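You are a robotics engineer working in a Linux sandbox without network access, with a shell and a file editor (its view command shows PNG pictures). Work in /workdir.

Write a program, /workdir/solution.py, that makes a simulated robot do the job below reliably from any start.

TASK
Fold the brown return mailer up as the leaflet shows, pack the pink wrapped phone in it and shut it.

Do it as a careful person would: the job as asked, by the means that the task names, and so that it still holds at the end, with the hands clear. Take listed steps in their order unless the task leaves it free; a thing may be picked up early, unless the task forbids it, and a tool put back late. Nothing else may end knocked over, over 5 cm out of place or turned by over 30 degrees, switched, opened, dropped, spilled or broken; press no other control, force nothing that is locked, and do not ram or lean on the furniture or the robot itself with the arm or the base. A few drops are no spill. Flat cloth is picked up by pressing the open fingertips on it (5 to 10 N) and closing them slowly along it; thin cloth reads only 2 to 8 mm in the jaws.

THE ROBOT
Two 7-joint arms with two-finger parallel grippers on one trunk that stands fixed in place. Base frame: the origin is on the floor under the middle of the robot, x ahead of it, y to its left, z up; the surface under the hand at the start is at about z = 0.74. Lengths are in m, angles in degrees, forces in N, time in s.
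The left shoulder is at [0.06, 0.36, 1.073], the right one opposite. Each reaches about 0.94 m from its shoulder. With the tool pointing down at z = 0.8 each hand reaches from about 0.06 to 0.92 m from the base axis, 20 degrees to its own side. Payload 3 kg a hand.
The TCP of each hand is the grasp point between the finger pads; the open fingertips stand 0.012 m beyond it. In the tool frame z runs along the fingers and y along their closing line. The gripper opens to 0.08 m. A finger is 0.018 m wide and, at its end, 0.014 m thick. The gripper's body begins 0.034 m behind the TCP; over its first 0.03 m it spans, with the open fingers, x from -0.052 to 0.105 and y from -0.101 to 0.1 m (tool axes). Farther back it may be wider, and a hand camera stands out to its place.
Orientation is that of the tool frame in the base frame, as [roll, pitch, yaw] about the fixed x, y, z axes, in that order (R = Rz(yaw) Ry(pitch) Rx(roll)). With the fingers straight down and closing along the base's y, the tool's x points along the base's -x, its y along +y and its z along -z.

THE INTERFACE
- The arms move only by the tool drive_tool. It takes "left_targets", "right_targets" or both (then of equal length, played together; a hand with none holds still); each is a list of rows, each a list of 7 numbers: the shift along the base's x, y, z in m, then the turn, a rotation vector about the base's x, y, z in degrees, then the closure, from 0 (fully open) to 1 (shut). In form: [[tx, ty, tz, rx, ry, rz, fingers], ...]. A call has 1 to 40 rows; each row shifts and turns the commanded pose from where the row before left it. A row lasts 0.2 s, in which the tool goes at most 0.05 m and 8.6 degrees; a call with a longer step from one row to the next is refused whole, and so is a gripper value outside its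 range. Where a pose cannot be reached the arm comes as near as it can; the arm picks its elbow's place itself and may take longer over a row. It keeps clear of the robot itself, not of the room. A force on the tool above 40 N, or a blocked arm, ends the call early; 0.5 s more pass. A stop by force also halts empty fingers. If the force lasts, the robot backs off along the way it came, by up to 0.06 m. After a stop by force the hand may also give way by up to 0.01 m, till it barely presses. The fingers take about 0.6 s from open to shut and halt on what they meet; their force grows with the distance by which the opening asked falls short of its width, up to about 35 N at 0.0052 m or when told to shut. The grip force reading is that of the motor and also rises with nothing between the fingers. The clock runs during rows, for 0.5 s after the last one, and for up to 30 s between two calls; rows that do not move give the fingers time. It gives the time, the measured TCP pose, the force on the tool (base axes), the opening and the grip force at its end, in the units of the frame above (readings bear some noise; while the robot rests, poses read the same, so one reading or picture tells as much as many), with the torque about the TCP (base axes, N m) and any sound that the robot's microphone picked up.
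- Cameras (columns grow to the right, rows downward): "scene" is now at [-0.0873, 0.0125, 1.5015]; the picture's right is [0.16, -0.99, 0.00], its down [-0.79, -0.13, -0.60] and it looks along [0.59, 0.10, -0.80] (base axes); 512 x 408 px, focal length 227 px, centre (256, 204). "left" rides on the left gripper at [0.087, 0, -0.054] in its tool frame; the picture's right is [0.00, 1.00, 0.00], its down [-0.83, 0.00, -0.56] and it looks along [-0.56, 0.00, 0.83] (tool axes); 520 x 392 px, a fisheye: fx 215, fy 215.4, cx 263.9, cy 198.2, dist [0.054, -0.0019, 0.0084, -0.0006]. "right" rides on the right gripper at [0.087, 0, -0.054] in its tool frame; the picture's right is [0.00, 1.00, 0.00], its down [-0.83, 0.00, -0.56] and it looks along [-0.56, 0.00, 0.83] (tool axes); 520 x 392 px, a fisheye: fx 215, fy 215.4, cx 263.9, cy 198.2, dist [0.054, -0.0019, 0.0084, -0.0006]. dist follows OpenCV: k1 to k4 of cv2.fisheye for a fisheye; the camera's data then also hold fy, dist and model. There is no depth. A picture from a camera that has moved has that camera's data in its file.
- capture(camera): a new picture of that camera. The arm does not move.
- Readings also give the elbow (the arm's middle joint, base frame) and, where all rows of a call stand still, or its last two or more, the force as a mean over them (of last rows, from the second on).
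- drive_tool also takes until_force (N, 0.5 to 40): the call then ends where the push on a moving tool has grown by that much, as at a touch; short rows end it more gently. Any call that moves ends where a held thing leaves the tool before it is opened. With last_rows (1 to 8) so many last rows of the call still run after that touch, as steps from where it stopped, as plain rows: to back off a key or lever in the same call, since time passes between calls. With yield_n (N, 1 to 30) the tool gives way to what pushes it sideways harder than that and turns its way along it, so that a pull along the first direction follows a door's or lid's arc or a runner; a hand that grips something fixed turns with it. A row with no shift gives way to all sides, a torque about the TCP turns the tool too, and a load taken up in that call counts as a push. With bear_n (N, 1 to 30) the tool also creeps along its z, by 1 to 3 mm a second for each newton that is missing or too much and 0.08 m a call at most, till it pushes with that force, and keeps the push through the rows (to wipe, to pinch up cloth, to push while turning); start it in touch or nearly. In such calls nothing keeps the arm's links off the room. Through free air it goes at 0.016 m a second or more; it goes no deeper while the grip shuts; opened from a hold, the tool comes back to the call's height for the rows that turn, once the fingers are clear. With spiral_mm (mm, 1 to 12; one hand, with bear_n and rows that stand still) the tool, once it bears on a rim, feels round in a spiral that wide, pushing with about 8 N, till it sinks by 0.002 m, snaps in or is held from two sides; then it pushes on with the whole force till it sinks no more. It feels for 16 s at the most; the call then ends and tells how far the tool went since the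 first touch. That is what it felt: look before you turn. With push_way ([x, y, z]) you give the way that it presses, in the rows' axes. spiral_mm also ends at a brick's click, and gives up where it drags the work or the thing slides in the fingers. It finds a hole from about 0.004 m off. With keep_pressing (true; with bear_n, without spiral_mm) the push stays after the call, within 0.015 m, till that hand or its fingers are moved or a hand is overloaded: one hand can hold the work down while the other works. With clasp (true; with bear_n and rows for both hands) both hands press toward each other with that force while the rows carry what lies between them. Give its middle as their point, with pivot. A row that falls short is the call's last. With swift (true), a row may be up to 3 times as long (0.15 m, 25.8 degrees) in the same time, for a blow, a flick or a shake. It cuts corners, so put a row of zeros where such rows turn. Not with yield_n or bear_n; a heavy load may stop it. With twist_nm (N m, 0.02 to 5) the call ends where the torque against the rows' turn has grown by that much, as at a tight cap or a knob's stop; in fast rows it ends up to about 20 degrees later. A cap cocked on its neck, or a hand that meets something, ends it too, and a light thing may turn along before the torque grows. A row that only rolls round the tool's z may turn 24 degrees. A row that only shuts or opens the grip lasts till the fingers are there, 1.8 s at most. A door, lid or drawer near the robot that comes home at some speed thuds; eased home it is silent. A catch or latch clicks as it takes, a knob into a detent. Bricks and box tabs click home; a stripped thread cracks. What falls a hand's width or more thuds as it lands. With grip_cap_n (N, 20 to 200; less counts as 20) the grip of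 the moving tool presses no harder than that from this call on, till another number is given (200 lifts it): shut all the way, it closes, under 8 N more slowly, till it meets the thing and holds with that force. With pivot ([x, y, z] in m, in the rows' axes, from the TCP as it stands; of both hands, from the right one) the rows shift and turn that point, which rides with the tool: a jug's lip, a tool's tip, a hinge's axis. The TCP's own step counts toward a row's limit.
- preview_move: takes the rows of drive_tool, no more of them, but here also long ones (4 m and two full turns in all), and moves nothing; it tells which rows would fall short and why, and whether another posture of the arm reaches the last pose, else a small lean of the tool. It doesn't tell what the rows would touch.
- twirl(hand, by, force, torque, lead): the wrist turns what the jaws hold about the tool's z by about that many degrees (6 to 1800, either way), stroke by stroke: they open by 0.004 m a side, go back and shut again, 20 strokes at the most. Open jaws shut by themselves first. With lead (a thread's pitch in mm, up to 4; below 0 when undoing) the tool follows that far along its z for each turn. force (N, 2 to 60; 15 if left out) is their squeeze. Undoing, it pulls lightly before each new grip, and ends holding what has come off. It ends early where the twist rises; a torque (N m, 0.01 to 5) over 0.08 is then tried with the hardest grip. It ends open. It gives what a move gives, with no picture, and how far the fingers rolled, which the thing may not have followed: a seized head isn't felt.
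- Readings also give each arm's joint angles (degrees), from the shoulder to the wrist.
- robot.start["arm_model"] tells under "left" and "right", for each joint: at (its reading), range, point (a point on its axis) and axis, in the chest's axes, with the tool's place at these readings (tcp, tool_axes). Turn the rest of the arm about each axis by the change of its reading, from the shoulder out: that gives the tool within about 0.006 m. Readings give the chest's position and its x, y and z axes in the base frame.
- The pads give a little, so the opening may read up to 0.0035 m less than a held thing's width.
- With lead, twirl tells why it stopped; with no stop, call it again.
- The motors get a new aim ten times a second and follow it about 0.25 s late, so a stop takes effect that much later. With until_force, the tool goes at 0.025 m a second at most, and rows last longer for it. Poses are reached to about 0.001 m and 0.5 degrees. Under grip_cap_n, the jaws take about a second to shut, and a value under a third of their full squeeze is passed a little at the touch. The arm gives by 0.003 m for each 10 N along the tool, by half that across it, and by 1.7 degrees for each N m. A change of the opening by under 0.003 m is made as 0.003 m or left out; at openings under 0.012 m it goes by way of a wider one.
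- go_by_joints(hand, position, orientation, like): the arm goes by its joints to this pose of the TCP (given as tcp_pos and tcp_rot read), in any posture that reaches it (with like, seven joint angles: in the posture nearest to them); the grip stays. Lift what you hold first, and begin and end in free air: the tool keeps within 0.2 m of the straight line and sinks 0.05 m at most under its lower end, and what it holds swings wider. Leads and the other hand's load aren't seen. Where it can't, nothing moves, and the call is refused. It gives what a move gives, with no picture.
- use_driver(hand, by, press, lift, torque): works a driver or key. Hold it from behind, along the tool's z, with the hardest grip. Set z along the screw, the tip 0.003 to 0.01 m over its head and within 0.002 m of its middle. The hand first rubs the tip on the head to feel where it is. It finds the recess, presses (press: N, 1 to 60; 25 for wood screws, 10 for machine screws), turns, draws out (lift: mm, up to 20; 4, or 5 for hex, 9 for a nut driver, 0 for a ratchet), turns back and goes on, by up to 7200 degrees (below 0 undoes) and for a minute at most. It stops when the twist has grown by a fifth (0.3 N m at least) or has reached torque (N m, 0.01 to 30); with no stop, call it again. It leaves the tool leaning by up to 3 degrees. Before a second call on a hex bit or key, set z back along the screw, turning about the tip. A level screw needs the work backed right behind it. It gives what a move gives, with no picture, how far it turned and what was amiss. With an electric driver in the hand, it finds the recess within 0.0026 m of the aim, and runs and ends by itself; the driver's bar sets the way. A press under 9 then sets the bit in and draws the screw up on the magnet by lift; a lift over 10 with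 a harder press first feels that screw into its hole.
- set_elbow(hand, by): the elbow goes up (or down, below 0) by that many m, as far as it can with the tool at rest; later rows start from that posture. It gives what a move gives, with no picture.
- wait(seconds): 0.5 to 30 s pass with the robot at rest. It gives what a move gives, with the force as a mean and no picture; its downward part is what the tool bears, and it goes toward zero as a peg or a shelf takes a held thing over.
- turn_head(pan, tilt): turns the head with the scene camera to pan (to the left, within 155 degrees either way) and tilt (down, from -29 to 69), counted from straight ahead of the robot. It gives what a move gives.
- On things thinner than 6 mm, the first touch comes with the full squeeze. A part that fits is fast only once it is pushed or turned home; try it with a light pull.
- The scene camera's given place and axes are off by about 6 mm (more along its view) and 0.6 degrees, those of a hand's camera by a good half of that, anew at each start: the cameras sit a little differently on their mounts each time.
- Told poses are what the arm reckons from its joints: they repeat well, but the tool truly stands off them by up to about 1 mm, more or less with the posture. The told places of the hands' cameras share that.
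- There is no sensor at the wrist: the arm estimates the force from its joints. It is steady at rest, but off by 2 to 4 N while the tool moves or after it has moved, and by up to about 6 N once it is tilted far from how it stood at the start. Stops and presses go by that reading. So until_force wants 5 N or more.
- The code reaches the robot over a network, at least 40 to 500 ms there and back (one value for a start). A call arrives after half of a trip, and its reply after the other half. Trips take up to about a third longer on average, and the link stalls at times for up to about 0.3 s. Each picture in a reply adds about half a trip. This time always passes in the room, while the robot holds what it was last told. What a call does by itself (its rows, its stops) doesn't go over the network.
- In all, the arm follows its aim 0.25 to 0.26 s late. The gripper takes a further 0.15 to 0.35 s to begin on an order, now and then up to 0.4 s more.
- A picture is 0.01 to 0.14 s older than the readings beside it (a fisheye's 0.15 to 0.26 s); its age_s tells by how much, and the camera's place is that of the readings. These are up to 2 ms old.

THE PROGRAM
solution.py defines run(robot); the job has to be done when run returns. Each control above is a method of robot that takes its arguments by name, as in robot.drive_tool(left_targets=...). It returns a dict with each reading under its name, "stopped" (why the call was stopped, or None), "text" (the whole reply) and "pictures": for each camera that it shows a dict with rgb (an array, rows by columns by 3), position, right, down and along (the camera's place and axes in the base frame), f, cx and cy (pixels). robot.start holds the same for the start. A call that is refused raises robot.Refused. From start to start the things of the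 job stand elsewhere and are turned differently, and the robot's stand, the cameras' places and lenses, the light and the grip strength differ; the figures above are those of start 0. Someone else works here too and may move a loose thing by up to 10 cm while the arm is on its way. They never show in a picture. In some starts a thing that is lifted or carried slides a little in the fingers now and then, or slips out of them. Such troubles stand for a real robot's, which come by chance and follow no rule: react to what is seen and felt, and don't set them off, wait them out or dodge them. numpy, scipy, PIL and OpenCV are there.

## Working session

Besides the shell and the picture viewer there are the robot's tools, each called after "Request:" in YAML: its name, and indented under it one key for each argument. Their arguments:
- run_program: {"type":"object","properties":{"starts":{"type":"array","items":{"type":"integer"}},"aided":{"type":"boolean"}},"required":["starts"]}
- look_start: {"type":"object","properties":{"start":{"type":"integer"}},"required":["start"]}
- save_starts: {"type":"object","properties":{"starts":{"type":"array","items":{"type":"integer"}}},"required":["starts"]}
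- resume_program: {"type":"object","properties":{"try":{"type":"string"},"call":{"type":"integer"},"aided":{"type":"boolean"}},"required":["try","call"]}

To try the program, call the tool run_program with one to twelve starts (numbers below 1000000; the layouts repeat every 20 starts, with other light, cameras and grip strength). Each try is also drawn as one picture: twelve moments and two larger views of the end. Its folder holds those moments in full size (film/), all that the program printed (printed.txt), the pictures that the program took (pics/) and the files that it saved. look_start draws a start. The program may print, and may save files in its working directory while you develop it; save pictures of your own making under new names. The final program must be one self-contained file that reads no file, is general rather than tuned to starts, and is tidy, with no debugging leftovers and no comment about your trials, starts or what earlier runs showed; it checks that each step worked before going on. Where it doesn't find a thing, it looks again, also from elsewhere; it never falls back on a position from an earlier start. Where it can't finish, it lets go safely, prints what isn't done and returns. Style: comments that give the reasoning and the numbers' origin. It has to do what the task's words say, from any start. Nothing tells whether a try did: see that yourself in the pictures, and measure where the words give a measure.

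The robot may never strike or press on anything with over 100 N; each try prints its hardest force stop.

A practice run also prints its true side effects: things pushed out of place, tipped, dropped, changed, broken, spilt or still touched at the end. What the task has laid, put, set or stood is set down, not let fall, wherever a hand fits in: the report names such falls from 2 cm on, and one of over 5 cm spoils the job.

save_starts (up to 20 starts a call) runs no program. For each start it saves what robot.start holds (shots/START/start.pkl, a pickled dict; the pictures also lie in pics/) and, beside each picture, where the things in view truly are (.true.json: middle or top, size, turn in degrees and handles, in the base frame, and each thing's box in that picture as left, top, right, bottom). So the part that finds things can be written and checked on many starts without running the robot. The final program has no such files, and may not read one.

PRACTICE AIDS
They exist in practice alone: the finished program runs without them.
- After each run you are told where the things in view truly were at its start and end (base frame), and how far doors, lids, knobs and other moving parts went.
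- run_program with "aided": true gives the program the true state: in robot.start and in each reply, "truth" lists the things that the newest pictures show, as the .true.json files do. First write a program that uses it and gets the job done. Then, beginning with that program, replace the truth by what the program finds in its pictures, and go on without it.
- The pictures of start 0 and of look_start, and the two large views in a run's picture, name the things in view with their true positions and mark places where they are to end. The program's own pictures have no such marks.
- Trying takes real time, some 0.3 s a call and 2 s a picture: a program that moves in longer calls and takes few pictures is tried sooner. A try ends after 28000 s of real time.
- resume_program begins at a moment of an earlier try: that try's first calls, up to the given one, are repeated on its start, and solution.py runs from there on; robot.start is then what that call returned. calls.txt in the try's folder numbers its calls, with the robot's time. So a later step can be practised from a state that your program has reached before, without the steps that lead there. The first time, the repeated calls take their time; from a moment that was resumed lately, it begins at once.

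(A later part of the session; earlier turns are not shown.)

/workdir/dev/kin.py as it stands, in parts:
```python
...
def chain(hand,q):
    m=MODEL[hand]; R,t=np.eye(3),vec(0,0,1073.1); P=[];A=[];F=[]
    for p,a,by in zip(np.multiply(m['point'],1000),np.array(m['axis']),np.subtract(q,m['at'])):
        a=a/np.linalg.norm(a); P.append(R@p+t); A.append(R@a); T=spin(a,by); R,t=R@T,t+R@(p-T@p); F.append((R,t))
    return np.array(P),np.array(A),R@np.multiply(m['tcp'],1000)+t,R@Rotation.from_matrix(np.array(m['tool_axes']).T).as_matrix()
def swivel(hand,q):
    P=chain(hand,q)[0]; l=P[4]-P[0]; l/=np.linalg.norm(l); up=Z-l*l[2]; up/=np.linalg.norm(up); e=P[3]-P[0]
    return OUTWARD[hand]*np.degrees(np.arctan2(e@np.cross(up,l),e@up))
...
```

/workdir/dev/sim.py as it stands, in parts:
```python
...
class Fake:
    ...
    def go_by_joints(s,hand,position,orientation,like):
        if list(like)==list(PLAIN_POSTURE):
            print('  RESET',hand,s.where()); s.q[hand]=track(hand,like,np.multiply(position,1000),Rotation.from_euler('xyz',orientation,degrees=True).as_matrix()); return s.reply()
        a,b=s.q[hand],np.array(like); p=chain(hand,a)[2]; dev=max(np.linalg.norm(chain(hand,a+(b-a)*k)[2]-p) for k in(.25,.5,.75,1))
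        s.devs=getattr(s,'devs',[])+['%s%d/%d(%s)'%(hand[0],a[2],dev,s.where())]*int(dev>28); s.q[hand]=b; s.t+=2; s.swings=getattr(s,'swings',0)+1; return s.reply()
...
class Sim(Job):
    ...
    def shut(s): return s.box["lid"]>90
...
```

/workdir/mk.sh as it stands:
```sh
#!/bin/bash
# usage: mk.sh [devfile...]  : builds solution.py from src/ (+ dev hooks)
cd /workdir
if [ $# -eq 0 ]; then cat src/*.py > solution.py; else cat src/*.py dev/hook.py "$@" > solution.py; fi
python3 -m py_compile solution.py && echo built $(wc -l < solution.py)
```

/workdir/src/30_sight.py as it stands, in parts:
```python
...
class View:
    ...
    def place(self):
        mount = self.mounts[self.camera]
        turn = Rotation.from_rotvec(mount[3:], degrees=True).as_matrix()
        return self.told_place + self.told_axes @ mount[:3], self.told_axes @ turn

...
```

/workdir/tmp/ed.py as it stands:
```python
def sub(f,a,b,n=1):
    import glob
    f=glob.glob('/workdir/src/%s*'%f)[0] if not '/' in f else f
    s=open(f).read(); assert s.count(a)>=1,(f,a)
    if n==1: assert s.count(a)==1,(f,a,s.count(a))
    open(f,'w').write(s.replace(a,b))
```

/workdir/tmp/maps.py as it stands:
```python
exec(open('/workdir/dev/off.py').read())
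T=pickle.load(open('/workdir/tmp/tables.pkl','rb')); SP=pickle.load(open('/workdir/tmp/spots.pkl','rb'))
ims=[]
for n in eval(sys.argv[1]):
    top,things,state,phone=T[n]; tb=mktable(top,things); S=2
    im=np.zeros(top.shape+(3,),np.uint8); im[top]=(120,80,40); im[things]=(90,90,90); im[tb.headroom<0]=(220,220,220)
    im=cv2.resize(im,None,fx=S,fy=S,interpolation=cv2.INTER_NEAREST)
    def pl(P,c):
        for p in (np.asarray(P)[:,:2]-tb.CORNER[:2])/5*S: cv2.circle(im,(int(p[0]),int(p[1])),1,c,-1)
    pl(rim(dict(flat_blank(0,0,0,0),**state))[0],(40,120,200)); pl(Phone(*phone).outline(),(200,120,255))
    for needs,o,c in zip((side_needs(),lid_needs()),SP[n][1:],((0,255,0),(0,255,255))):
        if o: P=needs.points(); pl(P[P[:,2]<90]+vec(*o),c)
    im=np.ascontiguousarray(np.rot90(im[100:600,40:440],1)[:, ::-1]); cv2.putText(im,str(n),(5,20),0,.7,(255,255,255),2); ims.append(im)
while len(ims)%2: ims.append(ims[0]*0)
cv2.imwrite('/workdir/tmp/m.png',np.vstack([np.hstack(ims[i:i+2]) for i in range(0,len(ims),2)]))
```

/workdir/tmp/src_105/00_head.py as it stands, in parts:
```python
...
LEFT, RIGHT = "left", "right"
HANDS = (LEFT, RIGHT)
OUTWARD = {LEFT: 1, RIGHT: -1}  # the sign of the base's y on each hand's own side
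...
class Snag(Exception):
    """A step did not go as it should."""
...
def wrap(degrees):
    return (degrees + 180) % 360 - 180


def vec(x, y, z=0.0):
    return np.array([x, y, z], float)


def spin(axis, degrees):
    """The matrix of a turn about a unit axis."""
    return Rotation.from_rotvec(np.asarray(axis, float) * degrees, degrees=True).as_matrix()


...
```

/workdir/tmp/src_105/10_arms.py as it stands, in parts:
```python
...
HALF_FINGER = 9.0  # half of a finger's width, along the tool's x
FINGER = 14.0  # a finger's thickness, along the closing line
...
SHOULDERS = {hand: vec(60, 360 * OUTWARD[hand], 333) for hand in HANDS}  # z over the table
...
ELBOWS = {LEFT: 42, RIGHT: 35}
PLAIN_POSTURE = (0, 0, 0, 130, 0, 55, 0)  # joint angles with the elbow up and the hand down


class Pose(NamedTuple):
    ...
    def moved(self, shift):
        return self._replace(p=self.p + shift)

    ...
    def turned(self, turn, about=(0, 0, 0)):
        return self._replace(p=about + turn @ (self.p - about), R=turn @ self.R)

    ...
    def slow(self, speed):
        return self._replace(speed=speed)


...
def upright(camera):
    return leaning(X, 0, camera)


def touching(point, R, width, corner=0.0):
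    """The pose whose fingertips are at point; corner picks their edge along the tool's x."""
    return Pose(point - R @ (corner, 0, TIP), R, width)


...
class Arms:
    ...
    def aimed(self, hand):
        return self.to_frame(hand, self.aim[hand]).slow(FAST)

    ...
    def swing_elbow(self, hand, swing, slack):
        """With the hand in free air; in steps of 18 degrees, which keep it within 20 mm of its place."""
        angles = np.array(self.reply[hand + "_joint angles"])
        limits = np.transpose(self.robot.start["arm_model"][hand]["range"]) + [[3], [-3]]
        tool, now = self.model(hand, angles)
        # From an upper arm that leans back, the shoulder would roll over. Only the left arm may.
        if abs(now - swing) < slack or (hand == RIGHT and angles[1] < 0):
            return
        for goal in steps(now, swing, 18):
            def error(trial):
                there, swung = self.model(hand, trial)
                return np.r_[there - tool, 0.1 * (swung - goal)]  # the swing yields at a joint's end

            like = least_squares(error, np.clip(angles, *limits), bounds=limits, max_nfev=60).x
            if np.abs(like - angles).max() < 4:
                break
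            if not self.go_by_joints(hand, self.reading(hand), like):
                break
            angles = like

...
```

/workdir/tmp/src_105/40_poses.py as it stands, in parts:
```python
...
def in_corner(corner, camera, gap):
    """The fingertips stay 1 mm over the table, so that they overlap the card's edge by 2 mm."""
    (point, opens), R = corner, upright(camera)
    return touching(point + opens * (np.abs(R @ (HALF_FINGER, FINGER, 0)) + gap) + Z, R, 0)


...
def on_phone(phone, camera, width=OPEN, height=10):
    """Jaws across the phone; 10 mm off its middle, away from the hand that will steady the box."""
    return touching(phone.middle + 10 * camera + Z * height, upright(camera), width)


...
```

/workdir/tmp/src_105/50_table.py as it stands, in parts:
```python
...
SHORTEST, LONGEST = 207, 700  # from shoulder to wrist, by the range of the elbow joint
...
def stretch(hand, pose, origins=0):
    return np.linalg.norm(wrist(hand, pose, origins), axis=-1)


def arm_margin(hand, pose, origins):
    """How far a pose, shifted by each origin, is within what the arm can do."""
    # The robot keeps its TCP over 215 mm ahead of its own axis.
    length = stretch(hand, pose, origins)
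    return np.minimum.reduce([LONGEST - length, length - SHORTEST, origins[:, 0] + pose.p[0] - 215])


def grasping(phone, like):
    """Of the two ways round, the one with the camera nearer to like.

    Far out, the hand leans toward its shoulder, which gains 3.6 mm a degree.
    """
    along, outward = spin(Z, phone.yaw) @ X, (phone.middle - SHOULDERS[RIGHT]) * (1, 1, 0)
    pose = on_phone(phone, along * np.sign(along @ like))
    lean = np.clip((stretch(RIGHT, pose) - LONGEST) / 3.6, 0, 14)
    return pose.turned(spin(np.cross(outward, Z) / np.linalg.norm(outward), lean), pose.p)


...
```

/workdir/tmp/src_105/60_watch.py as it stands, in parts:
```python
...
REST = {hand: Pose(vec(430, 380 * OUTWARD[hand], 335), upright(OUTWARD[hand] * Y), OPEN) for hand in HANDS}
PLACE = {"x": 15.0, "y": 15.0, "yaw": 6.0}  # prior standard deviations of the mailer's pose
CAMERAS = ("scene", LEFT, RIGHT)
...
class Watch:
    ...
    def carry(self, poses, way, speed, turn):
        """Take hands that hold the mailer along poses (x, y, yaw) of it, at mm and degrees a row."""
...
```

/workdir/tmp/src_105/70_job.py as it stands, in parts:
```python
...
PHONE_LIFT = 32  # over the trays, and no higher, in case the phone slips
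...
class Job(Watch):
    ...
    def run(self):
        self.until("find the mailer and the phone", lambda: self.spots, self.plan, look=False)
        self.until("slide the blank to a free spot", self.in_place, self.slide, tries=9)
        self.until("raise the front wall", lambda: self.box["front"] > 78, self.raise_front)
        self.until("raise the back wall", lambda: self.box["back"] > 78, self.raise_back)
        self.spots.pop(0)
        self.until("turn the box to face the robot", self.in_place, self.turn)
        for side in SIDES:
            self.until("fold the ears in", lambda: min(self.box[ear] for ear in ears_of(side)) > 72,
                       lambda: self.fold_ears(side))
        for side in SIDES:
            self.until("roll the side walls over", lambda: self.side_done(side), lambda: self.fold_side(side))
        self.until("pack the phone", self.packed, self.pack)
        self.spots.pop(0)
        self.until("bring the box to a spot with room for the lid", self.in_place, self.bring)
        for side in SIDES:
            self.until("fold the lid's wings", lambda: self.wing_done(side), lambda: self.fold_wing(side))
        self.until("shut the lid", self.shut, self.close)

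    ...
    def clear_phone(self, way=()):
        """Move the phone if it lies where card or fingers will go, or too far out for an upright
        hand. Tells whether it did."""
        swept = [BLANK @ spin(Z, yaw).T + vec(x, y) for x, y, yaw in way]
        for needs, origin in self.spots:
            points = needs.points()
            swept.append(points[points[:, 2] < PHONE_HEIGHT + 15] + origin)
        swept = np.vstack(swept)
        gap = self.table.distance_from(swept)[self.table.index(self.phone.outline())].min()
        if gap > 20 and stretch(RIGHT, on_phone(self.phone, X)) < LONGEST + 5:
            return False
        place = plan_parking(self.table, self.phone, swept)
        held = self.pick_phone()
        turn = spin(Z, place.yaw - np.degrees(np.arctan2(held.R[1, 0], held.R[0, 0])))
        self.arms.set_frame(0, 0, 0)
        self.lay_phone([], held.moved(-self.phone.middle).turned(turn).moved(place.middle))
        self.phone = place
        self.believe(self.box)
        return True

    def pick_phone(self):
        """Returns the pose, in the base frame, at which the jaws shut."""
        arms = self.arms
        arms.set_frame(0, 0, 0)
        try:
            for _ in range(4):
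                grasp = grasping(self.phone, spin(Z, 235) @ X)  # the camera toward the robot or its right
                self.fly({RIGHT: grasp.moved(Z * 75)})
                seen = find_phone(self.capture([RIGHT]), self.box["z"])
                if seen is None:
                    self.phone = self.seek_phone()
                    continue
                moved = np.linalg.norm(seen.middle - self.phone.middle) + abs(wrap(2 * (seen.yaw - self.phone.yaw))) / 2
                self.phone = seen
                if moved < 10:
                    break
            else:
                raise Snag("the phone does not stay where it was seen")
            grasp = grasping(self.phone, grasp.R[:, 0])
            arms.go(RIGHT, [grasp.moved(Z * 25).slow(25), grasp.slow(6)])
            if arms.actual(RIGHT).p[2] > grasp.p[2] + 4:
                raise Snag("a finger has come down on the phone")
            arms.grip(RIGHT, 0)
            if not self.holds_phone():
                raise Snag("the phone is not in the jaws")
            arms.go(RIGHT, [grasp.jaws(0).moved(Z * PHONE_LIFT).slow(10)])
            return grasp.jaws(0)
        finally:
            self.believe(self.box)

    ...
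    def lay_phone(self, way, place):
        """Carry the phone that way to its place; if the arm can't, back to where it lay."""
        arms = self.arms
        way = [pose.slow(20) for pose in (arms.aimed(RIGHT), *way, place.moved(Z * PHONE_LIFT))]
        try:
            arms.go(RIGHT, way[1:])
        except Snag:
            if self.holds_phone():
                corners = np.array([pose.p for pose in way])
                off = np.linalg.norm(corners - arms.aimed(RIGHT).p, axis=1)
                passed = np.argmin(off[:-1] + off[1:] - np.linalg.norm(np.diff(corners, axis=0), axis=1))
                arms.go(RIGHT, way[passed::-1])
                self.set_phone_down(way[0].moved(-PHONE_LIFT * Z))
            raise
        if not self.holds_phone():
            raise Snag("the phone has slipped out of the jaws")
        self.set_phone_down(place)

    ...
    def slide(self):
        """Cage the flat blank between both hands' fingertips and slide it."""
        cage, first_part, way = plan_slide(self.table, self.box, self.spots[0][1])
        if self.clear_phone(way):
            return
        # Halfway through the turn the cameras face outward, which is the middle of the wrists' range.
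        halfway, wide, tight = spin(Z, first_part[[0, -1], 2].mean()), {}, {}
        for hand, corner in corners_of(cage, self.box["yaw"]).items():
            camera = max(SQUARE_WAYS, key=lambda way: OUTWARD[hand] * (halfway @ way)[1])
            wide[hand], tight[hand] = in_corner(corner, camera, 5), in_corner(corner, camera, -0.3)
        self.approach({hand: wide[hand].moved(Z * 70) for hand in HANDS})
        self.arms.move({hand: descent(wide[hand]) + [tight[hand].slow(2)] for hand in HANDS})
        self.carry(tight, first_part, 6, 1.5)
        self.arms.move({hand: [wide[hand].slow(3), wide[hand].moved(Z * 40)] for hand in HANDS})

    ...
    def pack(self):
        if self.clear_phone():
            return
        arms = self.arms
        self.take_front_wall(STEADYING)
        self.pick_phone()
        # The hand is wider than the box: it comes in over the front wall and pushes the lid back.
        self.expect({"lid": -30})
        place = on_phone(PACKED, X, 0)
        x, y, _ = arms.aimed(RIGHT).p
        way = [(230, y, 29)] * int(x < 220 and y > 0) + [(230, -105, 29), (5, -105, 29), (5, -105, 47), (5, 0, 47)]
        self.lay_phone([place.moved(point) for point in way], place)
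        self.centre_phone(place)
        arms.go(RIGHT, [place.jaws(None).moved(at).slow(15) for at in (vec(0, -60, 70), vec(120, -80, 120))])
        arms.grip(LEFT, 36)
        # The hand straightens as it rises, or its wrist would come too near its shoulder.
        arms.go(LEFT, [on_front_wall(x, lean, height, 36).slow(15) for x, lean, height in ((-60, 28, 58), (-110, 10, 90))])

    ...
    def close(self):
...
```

```bash
cd /workdir; export OMP_NUM_THREADS=1; python3 - <<'E'
exec(open('tmp/ed.py').read())
sub('40','''    """The fingertips stay 1 mm over the table, so that they overlap the card's edge by 2 mm."""
    (point, opens), R = corner, upright(camera)
    return touching(point + opens * (np.abs(R @ (HALF_FINGER, FINGER, 0)) + gap) + Z, R, 0)''',
'''    """The arm sags by up to 1.2 mm; so the fingertips clear the table, yet meet the card's edge."""
    (point, opens), R = corner, upright(camera)
    return touching(point + opens * (np.abs(R @ (HALF_FINGER, FINGER, 0)) + gap) + 1.7 * Z, R, 0)''')
sub('70','in_corner(corner, camera, -0.3)','in_corner(corner, camera, 1)')
sub('70','wide, tight = spin','wide, close = spin')
sub('70','wide[hand], tight[hand] =','wide[hand], close[hand] =')
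sub('70','[tight[hand].slow(2)]','[close[hand].slow(2)]')
sub('70','self.carry(tight,','self.carry(close,')
sub('70','"""Cage the flat blank between both hands\' fingertips and slide it."""','"""Cage the flat blank between both hands\' fingertips, without squeezing it, and slide it."""')
sub('50','''    # The robot keeps its TCP over 215 mm ahead of its own axis.
    length = stretch(hand, pose, origins)
    return np.minimum.reduce([LONGEST - length, length - SHORTEST, origins[:, 0] + pose.p[0] - 215])''',
'''    length, places = stretch(hand, pose, origins), origins + pose.p
    # The robot keeps its TCP over 215 mm ahead of its own axis, and as far from the other shoulder.
    other = np.linalg.norm((places - SHOULDERS[hand] * (1, -1, 1))[:, :2], axis=1)
    return np.minimum.reduce([LONGEST - length, length - SHORTEST, places[:, 0] - 215, other - 220])''')
sub('50','''    Far out, the hand leans toward its shoulder, which gains 3.6 mm a degree.
    """
    along, outward = spin(Z, phone.yaw) @ X, (phone.middle - SHOULDERS[RIGHT]) * (1, 1, 0)
    pose = on_phone(phone, along * np.sign(along @ like))
    lean = np.clip((stretch(RIGHT, pose) - LONGEST) / 3.6, 0, 14)
    return pose.turned(spin(np.cross(outward, Z) / np.linalg.norm(outward), lean), pose.p)''',
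'''    Far out, the jaws take the nearer end and the hand leans toward its shoulder: along the phone
    till the camera would meet a tray, across it till a finger would meet the table.
    """
    along, across, _ = spin(Z, phone.yaw).T
    plain = on_phone(phone, along * np.sign(along @ like))
    along, across = (way * np.sign(way @ (SHOULDERS[RIGHT] - phone.middle)) for way in (along, across))
    for share in np.linspace(0, 1, 11):
        lean = spin(np.cross(Z, along), 20 * share) @ spin(np.cross(Z, across), 7 * share)
        pose = plain.turned(lean, plain.p).moved(share * (35 * along + 2 * Z))
        if stretch(RIGHT, pose) < LONGEST:
            break
    return pose


def within_easy_reach(phone):
    return stretch(RIGHT, on_phone(phone, X)) < LONGEST - 10''')
sub('70','if gap > 20 and stretch(RIGHT, on_phone(self.phone, X)) < LONGEST + 5:','if gap > 20 and within_easy_reach(self.phone):')
sub('70','''        held = self.pick_phone()
''','''        held = self.pick_phone(far=True)
''')
sub('70','''    def pick_phone(self):
        """Returns the pose, in the base frame, at which the jaws shut."""''','''    def pick_phone(self, far=False):
        """Returns the pose, in the base frame, at which the jaws shut; with far, it may lean."""''')
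sub('70','''            grasp = grasping(self.phone, grasp.R[:, 0])
''','''            if not far and not within_easy_reach(self.phone):
                raise Snag("the phone has been moved far out")
            grasp = grasping(self.phone, grasp.R[:, 0])
''')
sub('70','''        way = [(230, y, 29)] * int(x < 220 and y > 0) + [(230, -105, 29), (5, -105, 29), (5, -105, 47), (5, 0, 47)]
''','''        # Till it is down, the phone keeps 10 mm farther from the fingers on the front wall.
        way = [(230, y, 29)] * int(x < 220 and y > 0)
        way += [(230, -105, 29), (16, -105, 29), (16, -105, 47), (16, -40, 47), (10, 0, 47), (10, 0, 14)]
''')
sub('70','''        way = [pose.slow(20) for pose in (arms.aimed(RIGHT), *way, place.moved(Z * PHONE_LIFT))]''','''        way = [pose.slow(20) for pose in (arms.aimed(RIGHT), *way)]''')
sub('70','''        self.lay_phone([], held.moved(-self.phone.middle).turned(turn).moved(place.middle))
''','''        held = held.moved(-self.phone.middle).turned(turn).moved(place.middle)
        self.lay_phone([held.moved(Z * PHONE_LIFT)], held)
''')
sub('10','''        if abs(now - swing) < slack or (hand == RIGHT and angles[1] < 0):''','''        if abs(now - swing) < slack or (hand == RIGHT and angles[1] < 0 and abs(angles[0]) < 90):''')
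E
cat > tmp/fresh.py <<'E'
exec(open('/workdir/dev/off.py').read()); exec(open('/workdir/dev/kin.py').read())
for h in HANDS:
  for x in (430,500,560):
    for sw in (25,40):
        R=upright(OUTWARD[h]*Y); p=vec(x,380*OUTWARD[h],335+740)
        def res(q): _,_,pc,Rc=chain(h,q); return np.r_[pc-p,200*(Rc-R).ravel(),3*wrap(swivel(h,q)-sw)]
        o=least_squares(res,[-100,40,105,135,-35,62,-55]); print(h,x,sw,np.round(o.x),round(o.cost,2))
E
python3 tmp/fresh.py; sed -n 90,140p dev/sim.py
```

```text
left 430 25 [-146.   38.  146.  148.  -22.   67.  -74.] 0.0
left 430 40 [-130.   47.  134.  147.  -33.   73.  -64.] 0.0
left 500 25 [-129.   29.  131.  137.  -24.   65.  -73.] 0.0
left 500 40 [-114.   40.  120.  136.  -36.   71.  -64.] 0.0
left 560 25 [-108.   24.  112.  126.  -25.   65.  -74.] 0.0
left 560 40 [-99.  37. 107. 125. -37.  72. -64.] 0.0
right 430 25 [-146.   38.  146.  148.  -22.   67.  -74.] 0.0
right 430 40 [-130.   47.  134.  147.  -33.   73.  -64.] 0.0
right 500 25 [-129.   29.  131.  137.  -24.   65.  -73.] 0.0
right 500 40 [-114.   40.  120.  136.  -36.   71.  -64.] 0.0
right 560 25 [-108.   24.  112.  126.  -25.   65.  -74.] 0.0
right 560 40 [-99.  37. 107. 125. -37.  72. -64.] 0.0
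    def raise_front(s):
        if ONLY: raise SystemExit
        super().raise_front()
    def look(s): s.look_out(0); s.loose.clear()
    def approach(s,targets,**k): s.hover(targets,**k)
    def holds_phone(s): return True
    def shut(s): return s.box["lid"]>90
    def centre_phone(s,place): s.phone=Phone(s.arms.origin,0)
    def wing_done(s,side): return s.box[named("wing",side)]>65
    def lead(s,hand,lift):
        super().lead(hand,lift)
        if hand==LEFT: s.phone=Phone(s.arms.origin,0)
    def slide(s):
        c,a,w=plan_slide(s.table,s.box,s.spots[0][1]); s.cages=getattr(s,'cages',[])+['%d:%d/%d>%s'%([c is k for k in CAGES].index(True),len(a),len(w),fi(a[-1]))]; super().slide()
    def clear_phone(s,way=()):
        r=super().clear_phone(way)
        if r: s.cages=getattr(s,'cages',[])+['park '+fi([*s.phone.middle[:2],s.phone.yaw])]
        return r
def find_phone(views,floor): return JOB.phone
TABLES=pickle.load(open('/workdir/tmp/tables.pkl','rb'))
ONLY=False
def rehearse(n,show=True,qlim=.3,clim=14,hlim=1):
    global JOB
    r=Fake(); JOB=Sim(r,n)
    try: JOB.run()
    except SystemExit: pass
    except Snag as e: print('SNAG',JOB.undone,e)
    print(n,JOB.given,*getattr(JOB,'cages',[]))
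    worst={}
    for wh,q,w in r.rec:
        d=worst.setdefault(wh,{})
        for h in HANDS:
            m=np.minimum(q[h]-LIM[:,0],LIM[:,1]-q[h]); j=m.argmin()
            if m[j]<min(qlim,d.get(h,(99,))[0]): d[h]=(m[j],'%s q%d=%.0f'%(h[0],j+1,q[h][j]))
            o=own(h,q[h])
            if o<min(36,d.get('o'+h,(99,))[0]): d['o'+h]=(o,'OWN %s %.0f @%s'%(h[0],o,fi(chain(h,q[h])[2])))
            if (wh,h) in r.short: d['s'+h]=(0,'SHORT %s %.0f'%(h[0],r.short[wh,h]))
        c,k,hh,hk=clearance(q,w)
        if c<min(clim,d.get('c',(99,))[0]): d['c']=(c,'gap %.0f %s'%(c,k))
        if hh<min(hlim,d.get('h',(99,))[0]): d['h']=(hh,'hh %.0f %s'%(hh,hk))
    last=None
    for wh,d in worst.items():
        t='; '.join(v[1] for v in d.values())
        if d and show and t!=last: print(' ',wh,t)
        last=t
    return r
if __name__=='__main__':
    for a in sys.argv[2:]: exec(a)
    for sp in eval(sys.argv[1]):
        r=rehearse(sp); print('  t%.0f'%r.t,r.swings,flush=True)
```

```bash
cd /workdir; export OMP_NUM_THREADS=1; python3 - <<'E'
exec(open('tmp/ed.py').read())
sub('10','''PLAIN_POSTURE = (0, 0, 0, 130, 0, 55, 0)  # joint angles with the elbow up and the hand down
''','')
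sub('60','''PLACE = {''','''REST_POSTURE = (-130, 47, 134, 147, -33, 73, -64)  # by the arms' model, with the elbow swung out
PLACE = {''')
sub('60','PLAIN_POSTURE)','REST_POSTURE)')
E
sed -i 's/PLAIN_POSTURE/REST_POSTURE/' dev/sim.py
(python3 dev/sim.py "[14,15,18,2,10]" > tmp/s1.txt 2>&1 &  python3 dev/sim.py "[19,13,16,8,9]" > tmp/s2.txt 2>&1; wait); cat tmp/s1.txt tmp/s2.txt | cut -c1-200
```

```text
  RESET right start_afresh:5<hover:2
14 ['400,110,0', '445,180,-97', '370,80,-90'] 3:23/73>411,11,-158 park 630,-262,180 3:23/73>411,11,-158 1:15/52>430,5,-218 0:10/39>478,-22,-255 3:33/31>400,110,-360
  hover:2<slide:10 SHORT l 4
  hover:2<turn:7 SHORT r 104
  t967 120
SNAG slide the blank to a free spot it does not work after several tries
15 ['490,150,0', '525,120,-90', '440,110,-90'] 3:19/17>490,150,0 park 798,-152,150 3:19/17>490,150,0 park 798,-152,150 3:19/17>490,150,0 park 798,-152,150 3:19/17>490,150,0 park 798,-152,150 3:19/17>4
  t308 18
18 ['520,180,0', '465,260,-90', '460,140,-90'] 3:15/44>532,78,255 park 791,-161,150 3:15/44>532,78,255 1:33/31>520,180,360
  t908 115
2 ['410,110,0', '455,140,-90', '360,70,-90'] 1:15/26>412,232,-15 park 576,-181,180 1:15/26>412,232,-15 3:15/13>410,110,0
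  look_out:5 OWN l 33 @375,459,836
  hover:2<fold_side:8 OWN l 35 @392,232,888
  t839 97
10 ['430,110,0', '465,150,-97', '400,90,-90'] 3:11/9>430,110,0 park 576,-216,270 3:11/9>430,110,0
  hover:2<slide:10 SHORT r 4
  t836 106
19 ['420,110,0', '455,140,-90', '370,80,-90'] 0:22/32>398,-10,-8 park 606,-244,300 0:22/32>398,-10,-8 3:14/12>420,110,0
  hover:2<fold_side:8 OWN l 35 @392,232,888
  t865 104
13 ['460,110,0', '475,90,-90', '430,90,-90'] 1:12/24>471,219,-22 park 670,-204,210 1:12/24>471,219,-22 3:16/14>460,110,0
  straighten_back:9<fold_side:26 SHORT r 5
  t867 109
16 ['450,110,0', '465,130,-90', '430,90,-90'] 3:17/15>450,110,0 park 639,-186,270 3:17/15>450,110,0
  t832 103
8 ['460,110,0', '465,130,-90', '430,90,-90'] 1:14/17>447,97,-15 park 664,-153,180 1:14/17>447,97,-15 3:7/5>460,110,0
  t856 106
9 ['450,110,0', '475,90,-90', '430,90,-90'] 3:11/40>395,130,232 park 626,-227,180 3:11/40>395,130,232 0:23/31>437,22,345 3:12/10>450,110,360
  straighten_back:9<fold_side:26 SHORT r 5
  t912 117
```

```bash
cd /workdir; export OMP_NUM_THREADS=1; python3 - <<'E'
exec(open('tmp/ed.py').read())
sub('50','return stretch(RIGHT, on_phone(phone, X)) < LONGEST - 10','return stretch(RIGHT, on_phone(phone, -X)) < LONGEST')
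E
cat tmp/traj.py; python3 tmp/maps.py "[14,15,18]"; python3 tmp/traj.py 14 turn right | cut -c1-150 | head -40
```

```text
__name__='x'
exec(open('/workdir/dev/sim.py').read())
r=rehearse(int(sys.argv[1]),show=False)
last=None; keep=sys.argv[2].split(','); h=sys.argv[3]; prevq=None; on=False
for i,(wh,q,w) in enumerate(r.rec):
    nxt=r.rec[i+1][0] if i+1<len(r.rec) else None
    if any(k in wh for k in keep): on=True
    elif not wh.startswith('look_out'): on=False
    if on and nxt!=wh and (prevq is None or np.abs(q[h]-prevq).max()>8):
        print(wh,fi(q[h]),'sw%.0f'%swivel(h,q[h]),fi(chain(h,q[h])[2]-vec(0,0,740))); prevq=q[h]
  RESET right start_afresh:5<hover:2
14 ['400,110,0', '445,180,-97', '370,80,-90'] 3:23/73>411,11,-158 park 630,-262,180 3:23/73>411,11,-158 1:15/52>430,5,-218 0:10/39>478,-22,-255 3:33/3
rest:1<turn:6 95,-8,-54,145,4,32,-53 sw7 410,-33,220
hover:2<turn:7 163,-78,-82,108,-81,89,-78 sw84 454,117,254
hover:2<turn:7 3,41,65,104,-42,63,-97 sw37 400,174,222
lead:5<turn:10 16,44,43,90,-33,59,-15 sw28 506,173,177
look_out:5 -26,16,68,132,-10,35,-42 sw15 460,18,220Traceback (most recent call last):
  File "/workdir/tmp/maps.py", line 11, in <module>
    for needs,o,c in zip((side_needs(),lid_needs()),SP[n][1:],((0,255,0),(0,255,255))):
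                          ~~~~~~~~~~^^
TypeError: side_needs() missing 1 required positional argument: 'yaw'
```

View /workdir/tmp/m.png

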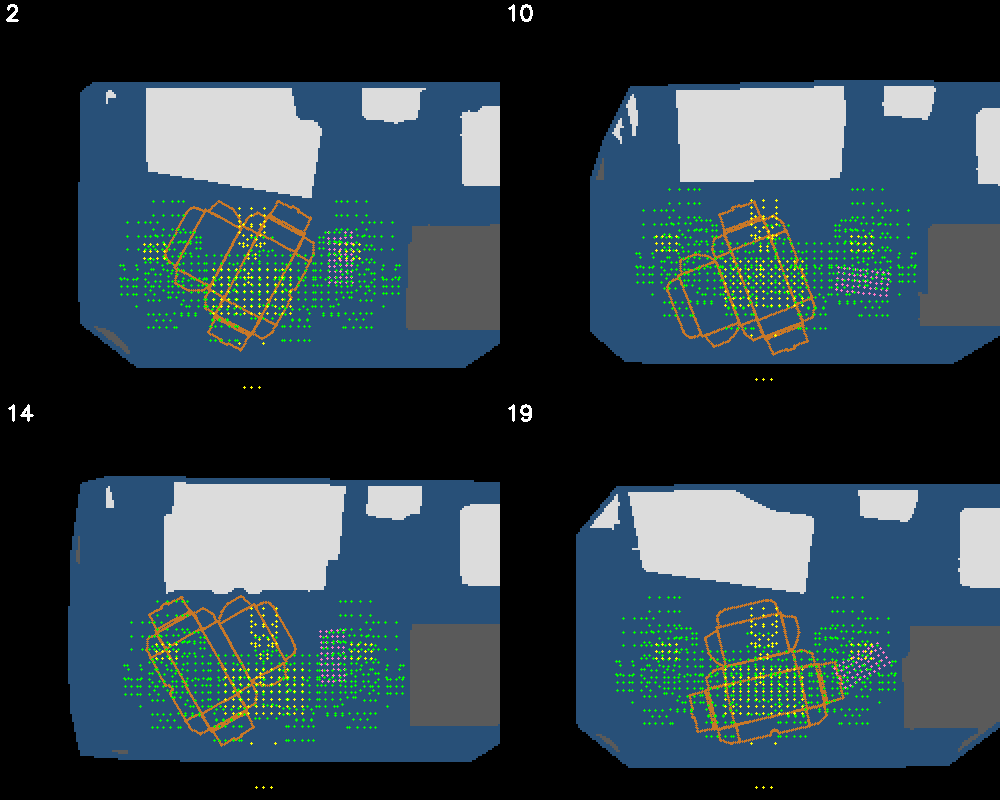

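```bash
cd /workdir; export OMP_NUM_THREADS=1; python3 - <<'E'
exec(open('tmp/ed.py').read())
sub('10','angles[1] < 0 and abs(angles[0]) < 90):','angles[1] < 0 and angles[0] > -90):')
E
(python3 dev/sim.py "[14,15,18,0,1,3,4,5]" > tmp/s1.txt 2>&1 &  python3 dev/sim.py "[6,7,11,12,17]" > tmp/s2.txt 2>&1; wait); cat tmp/s1.txt tmp/s2.txt | cut -c1-200
```

```text
14 ['400,110,0', '445,180,-97', '370,80,-90'] 3:23/73>411,11,-158 park 630,-262,180 3:23/73>411,11,-158 1:15/52>430,5,-218 0:10/39>478,-22,-255 3:33/31>400,110,-360
  hover:2<slide:10 SHORT l 4
  t958 120
15 ['490,150,0', '525,120,-90', '440,110,-90'] 3:19/17>490,150,0 park 798,-152,150 3:19/17>490,150,0
  t852 111
18 ['520,180,0', '465,260,-90', '460,140,-90'] 3:15/44>532,78,255 1:33/31>520,180,360
  t881 113
0 ['460,110,0', '485,140,-90', '430,90,-90'] 3:14/12>460,110,0 park 675,-175,180 3:14/12>460,110,0
  t850 111
1 ['460,110,0', '485,60,-90', '430,90,-90'] 0:15/36>510,3,82 park 669,-258,150 0:15/36>510,3,82 3:25/23>460,110,0
  t888 113
3 ['460,110,0', '465,190,-90', '430,100,-90'] 1:7/12>456,129,-22 park 662,-94,180 1:7/12>456,129,-22 3:9/7>460,110,0
  t847 104
4 ['460,110,0', '475,140,-90', '430,90,-90'] 3:15/13>460,110,0 park 702,-173,150 3:15/13>460,110,0
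  t838 105
5 ['450,110,0', '475,90,-90', '430,90,-90'] 0:22/32>413,5,-8 park 588,-233,180 0:22/32>413,5,-8 3:14/12>450,110,0
  straighten_back:9<fold_side:26 SHORT r 5
  t888 116
6 ['450,110,0', '465,150,-90', '430,90,-90'] 0:21/28>443,20,-8 park 627,-190,210 0:21/28>443,20,-8 3:11/9>450,110,0
  t884 115
7 ['450,110,0', '465,140,-90', '410,90,-90'] 1:7/13>401,129,-22 park 628,-180,270 1:7/13>401,129,-22 3:10/8>450,110,0
  t850 106
11 ['450,110,0', '475,80,-90', '430,90,-90'] 1:13/15>437,112,-15 park 643,-263,150 1:13/15>437,112,-15 3:6/4>450,110,0
  t855 109
12 ['470,110,0', '485,60,-90', '430,90,-90'] 0:5/14>502,52,-15 park 674,-252,150 0:5/14>502,52,-15 3:13/11>470,110,0
  t874 116
17 ['450,110,0', '475,90,-90', '430,90,-90'] 3:10/8>450,110,0 park 669,-214,150 3:10/8>450,110,0
  straighten_back:9<fold_side:26 SHORT r 5
  t835 107
```

```bash
cd /workdir; python3 - <<'E'
exec(open('tmp/ed.py').read())
sub('70','self.slide, tries=9)','self.slide, tries=12)')
E
echo "CHEAT=False" > dev/c1.py; ./mk.sh dev/job.py dev/c1.py
```

```text
built 2130
```

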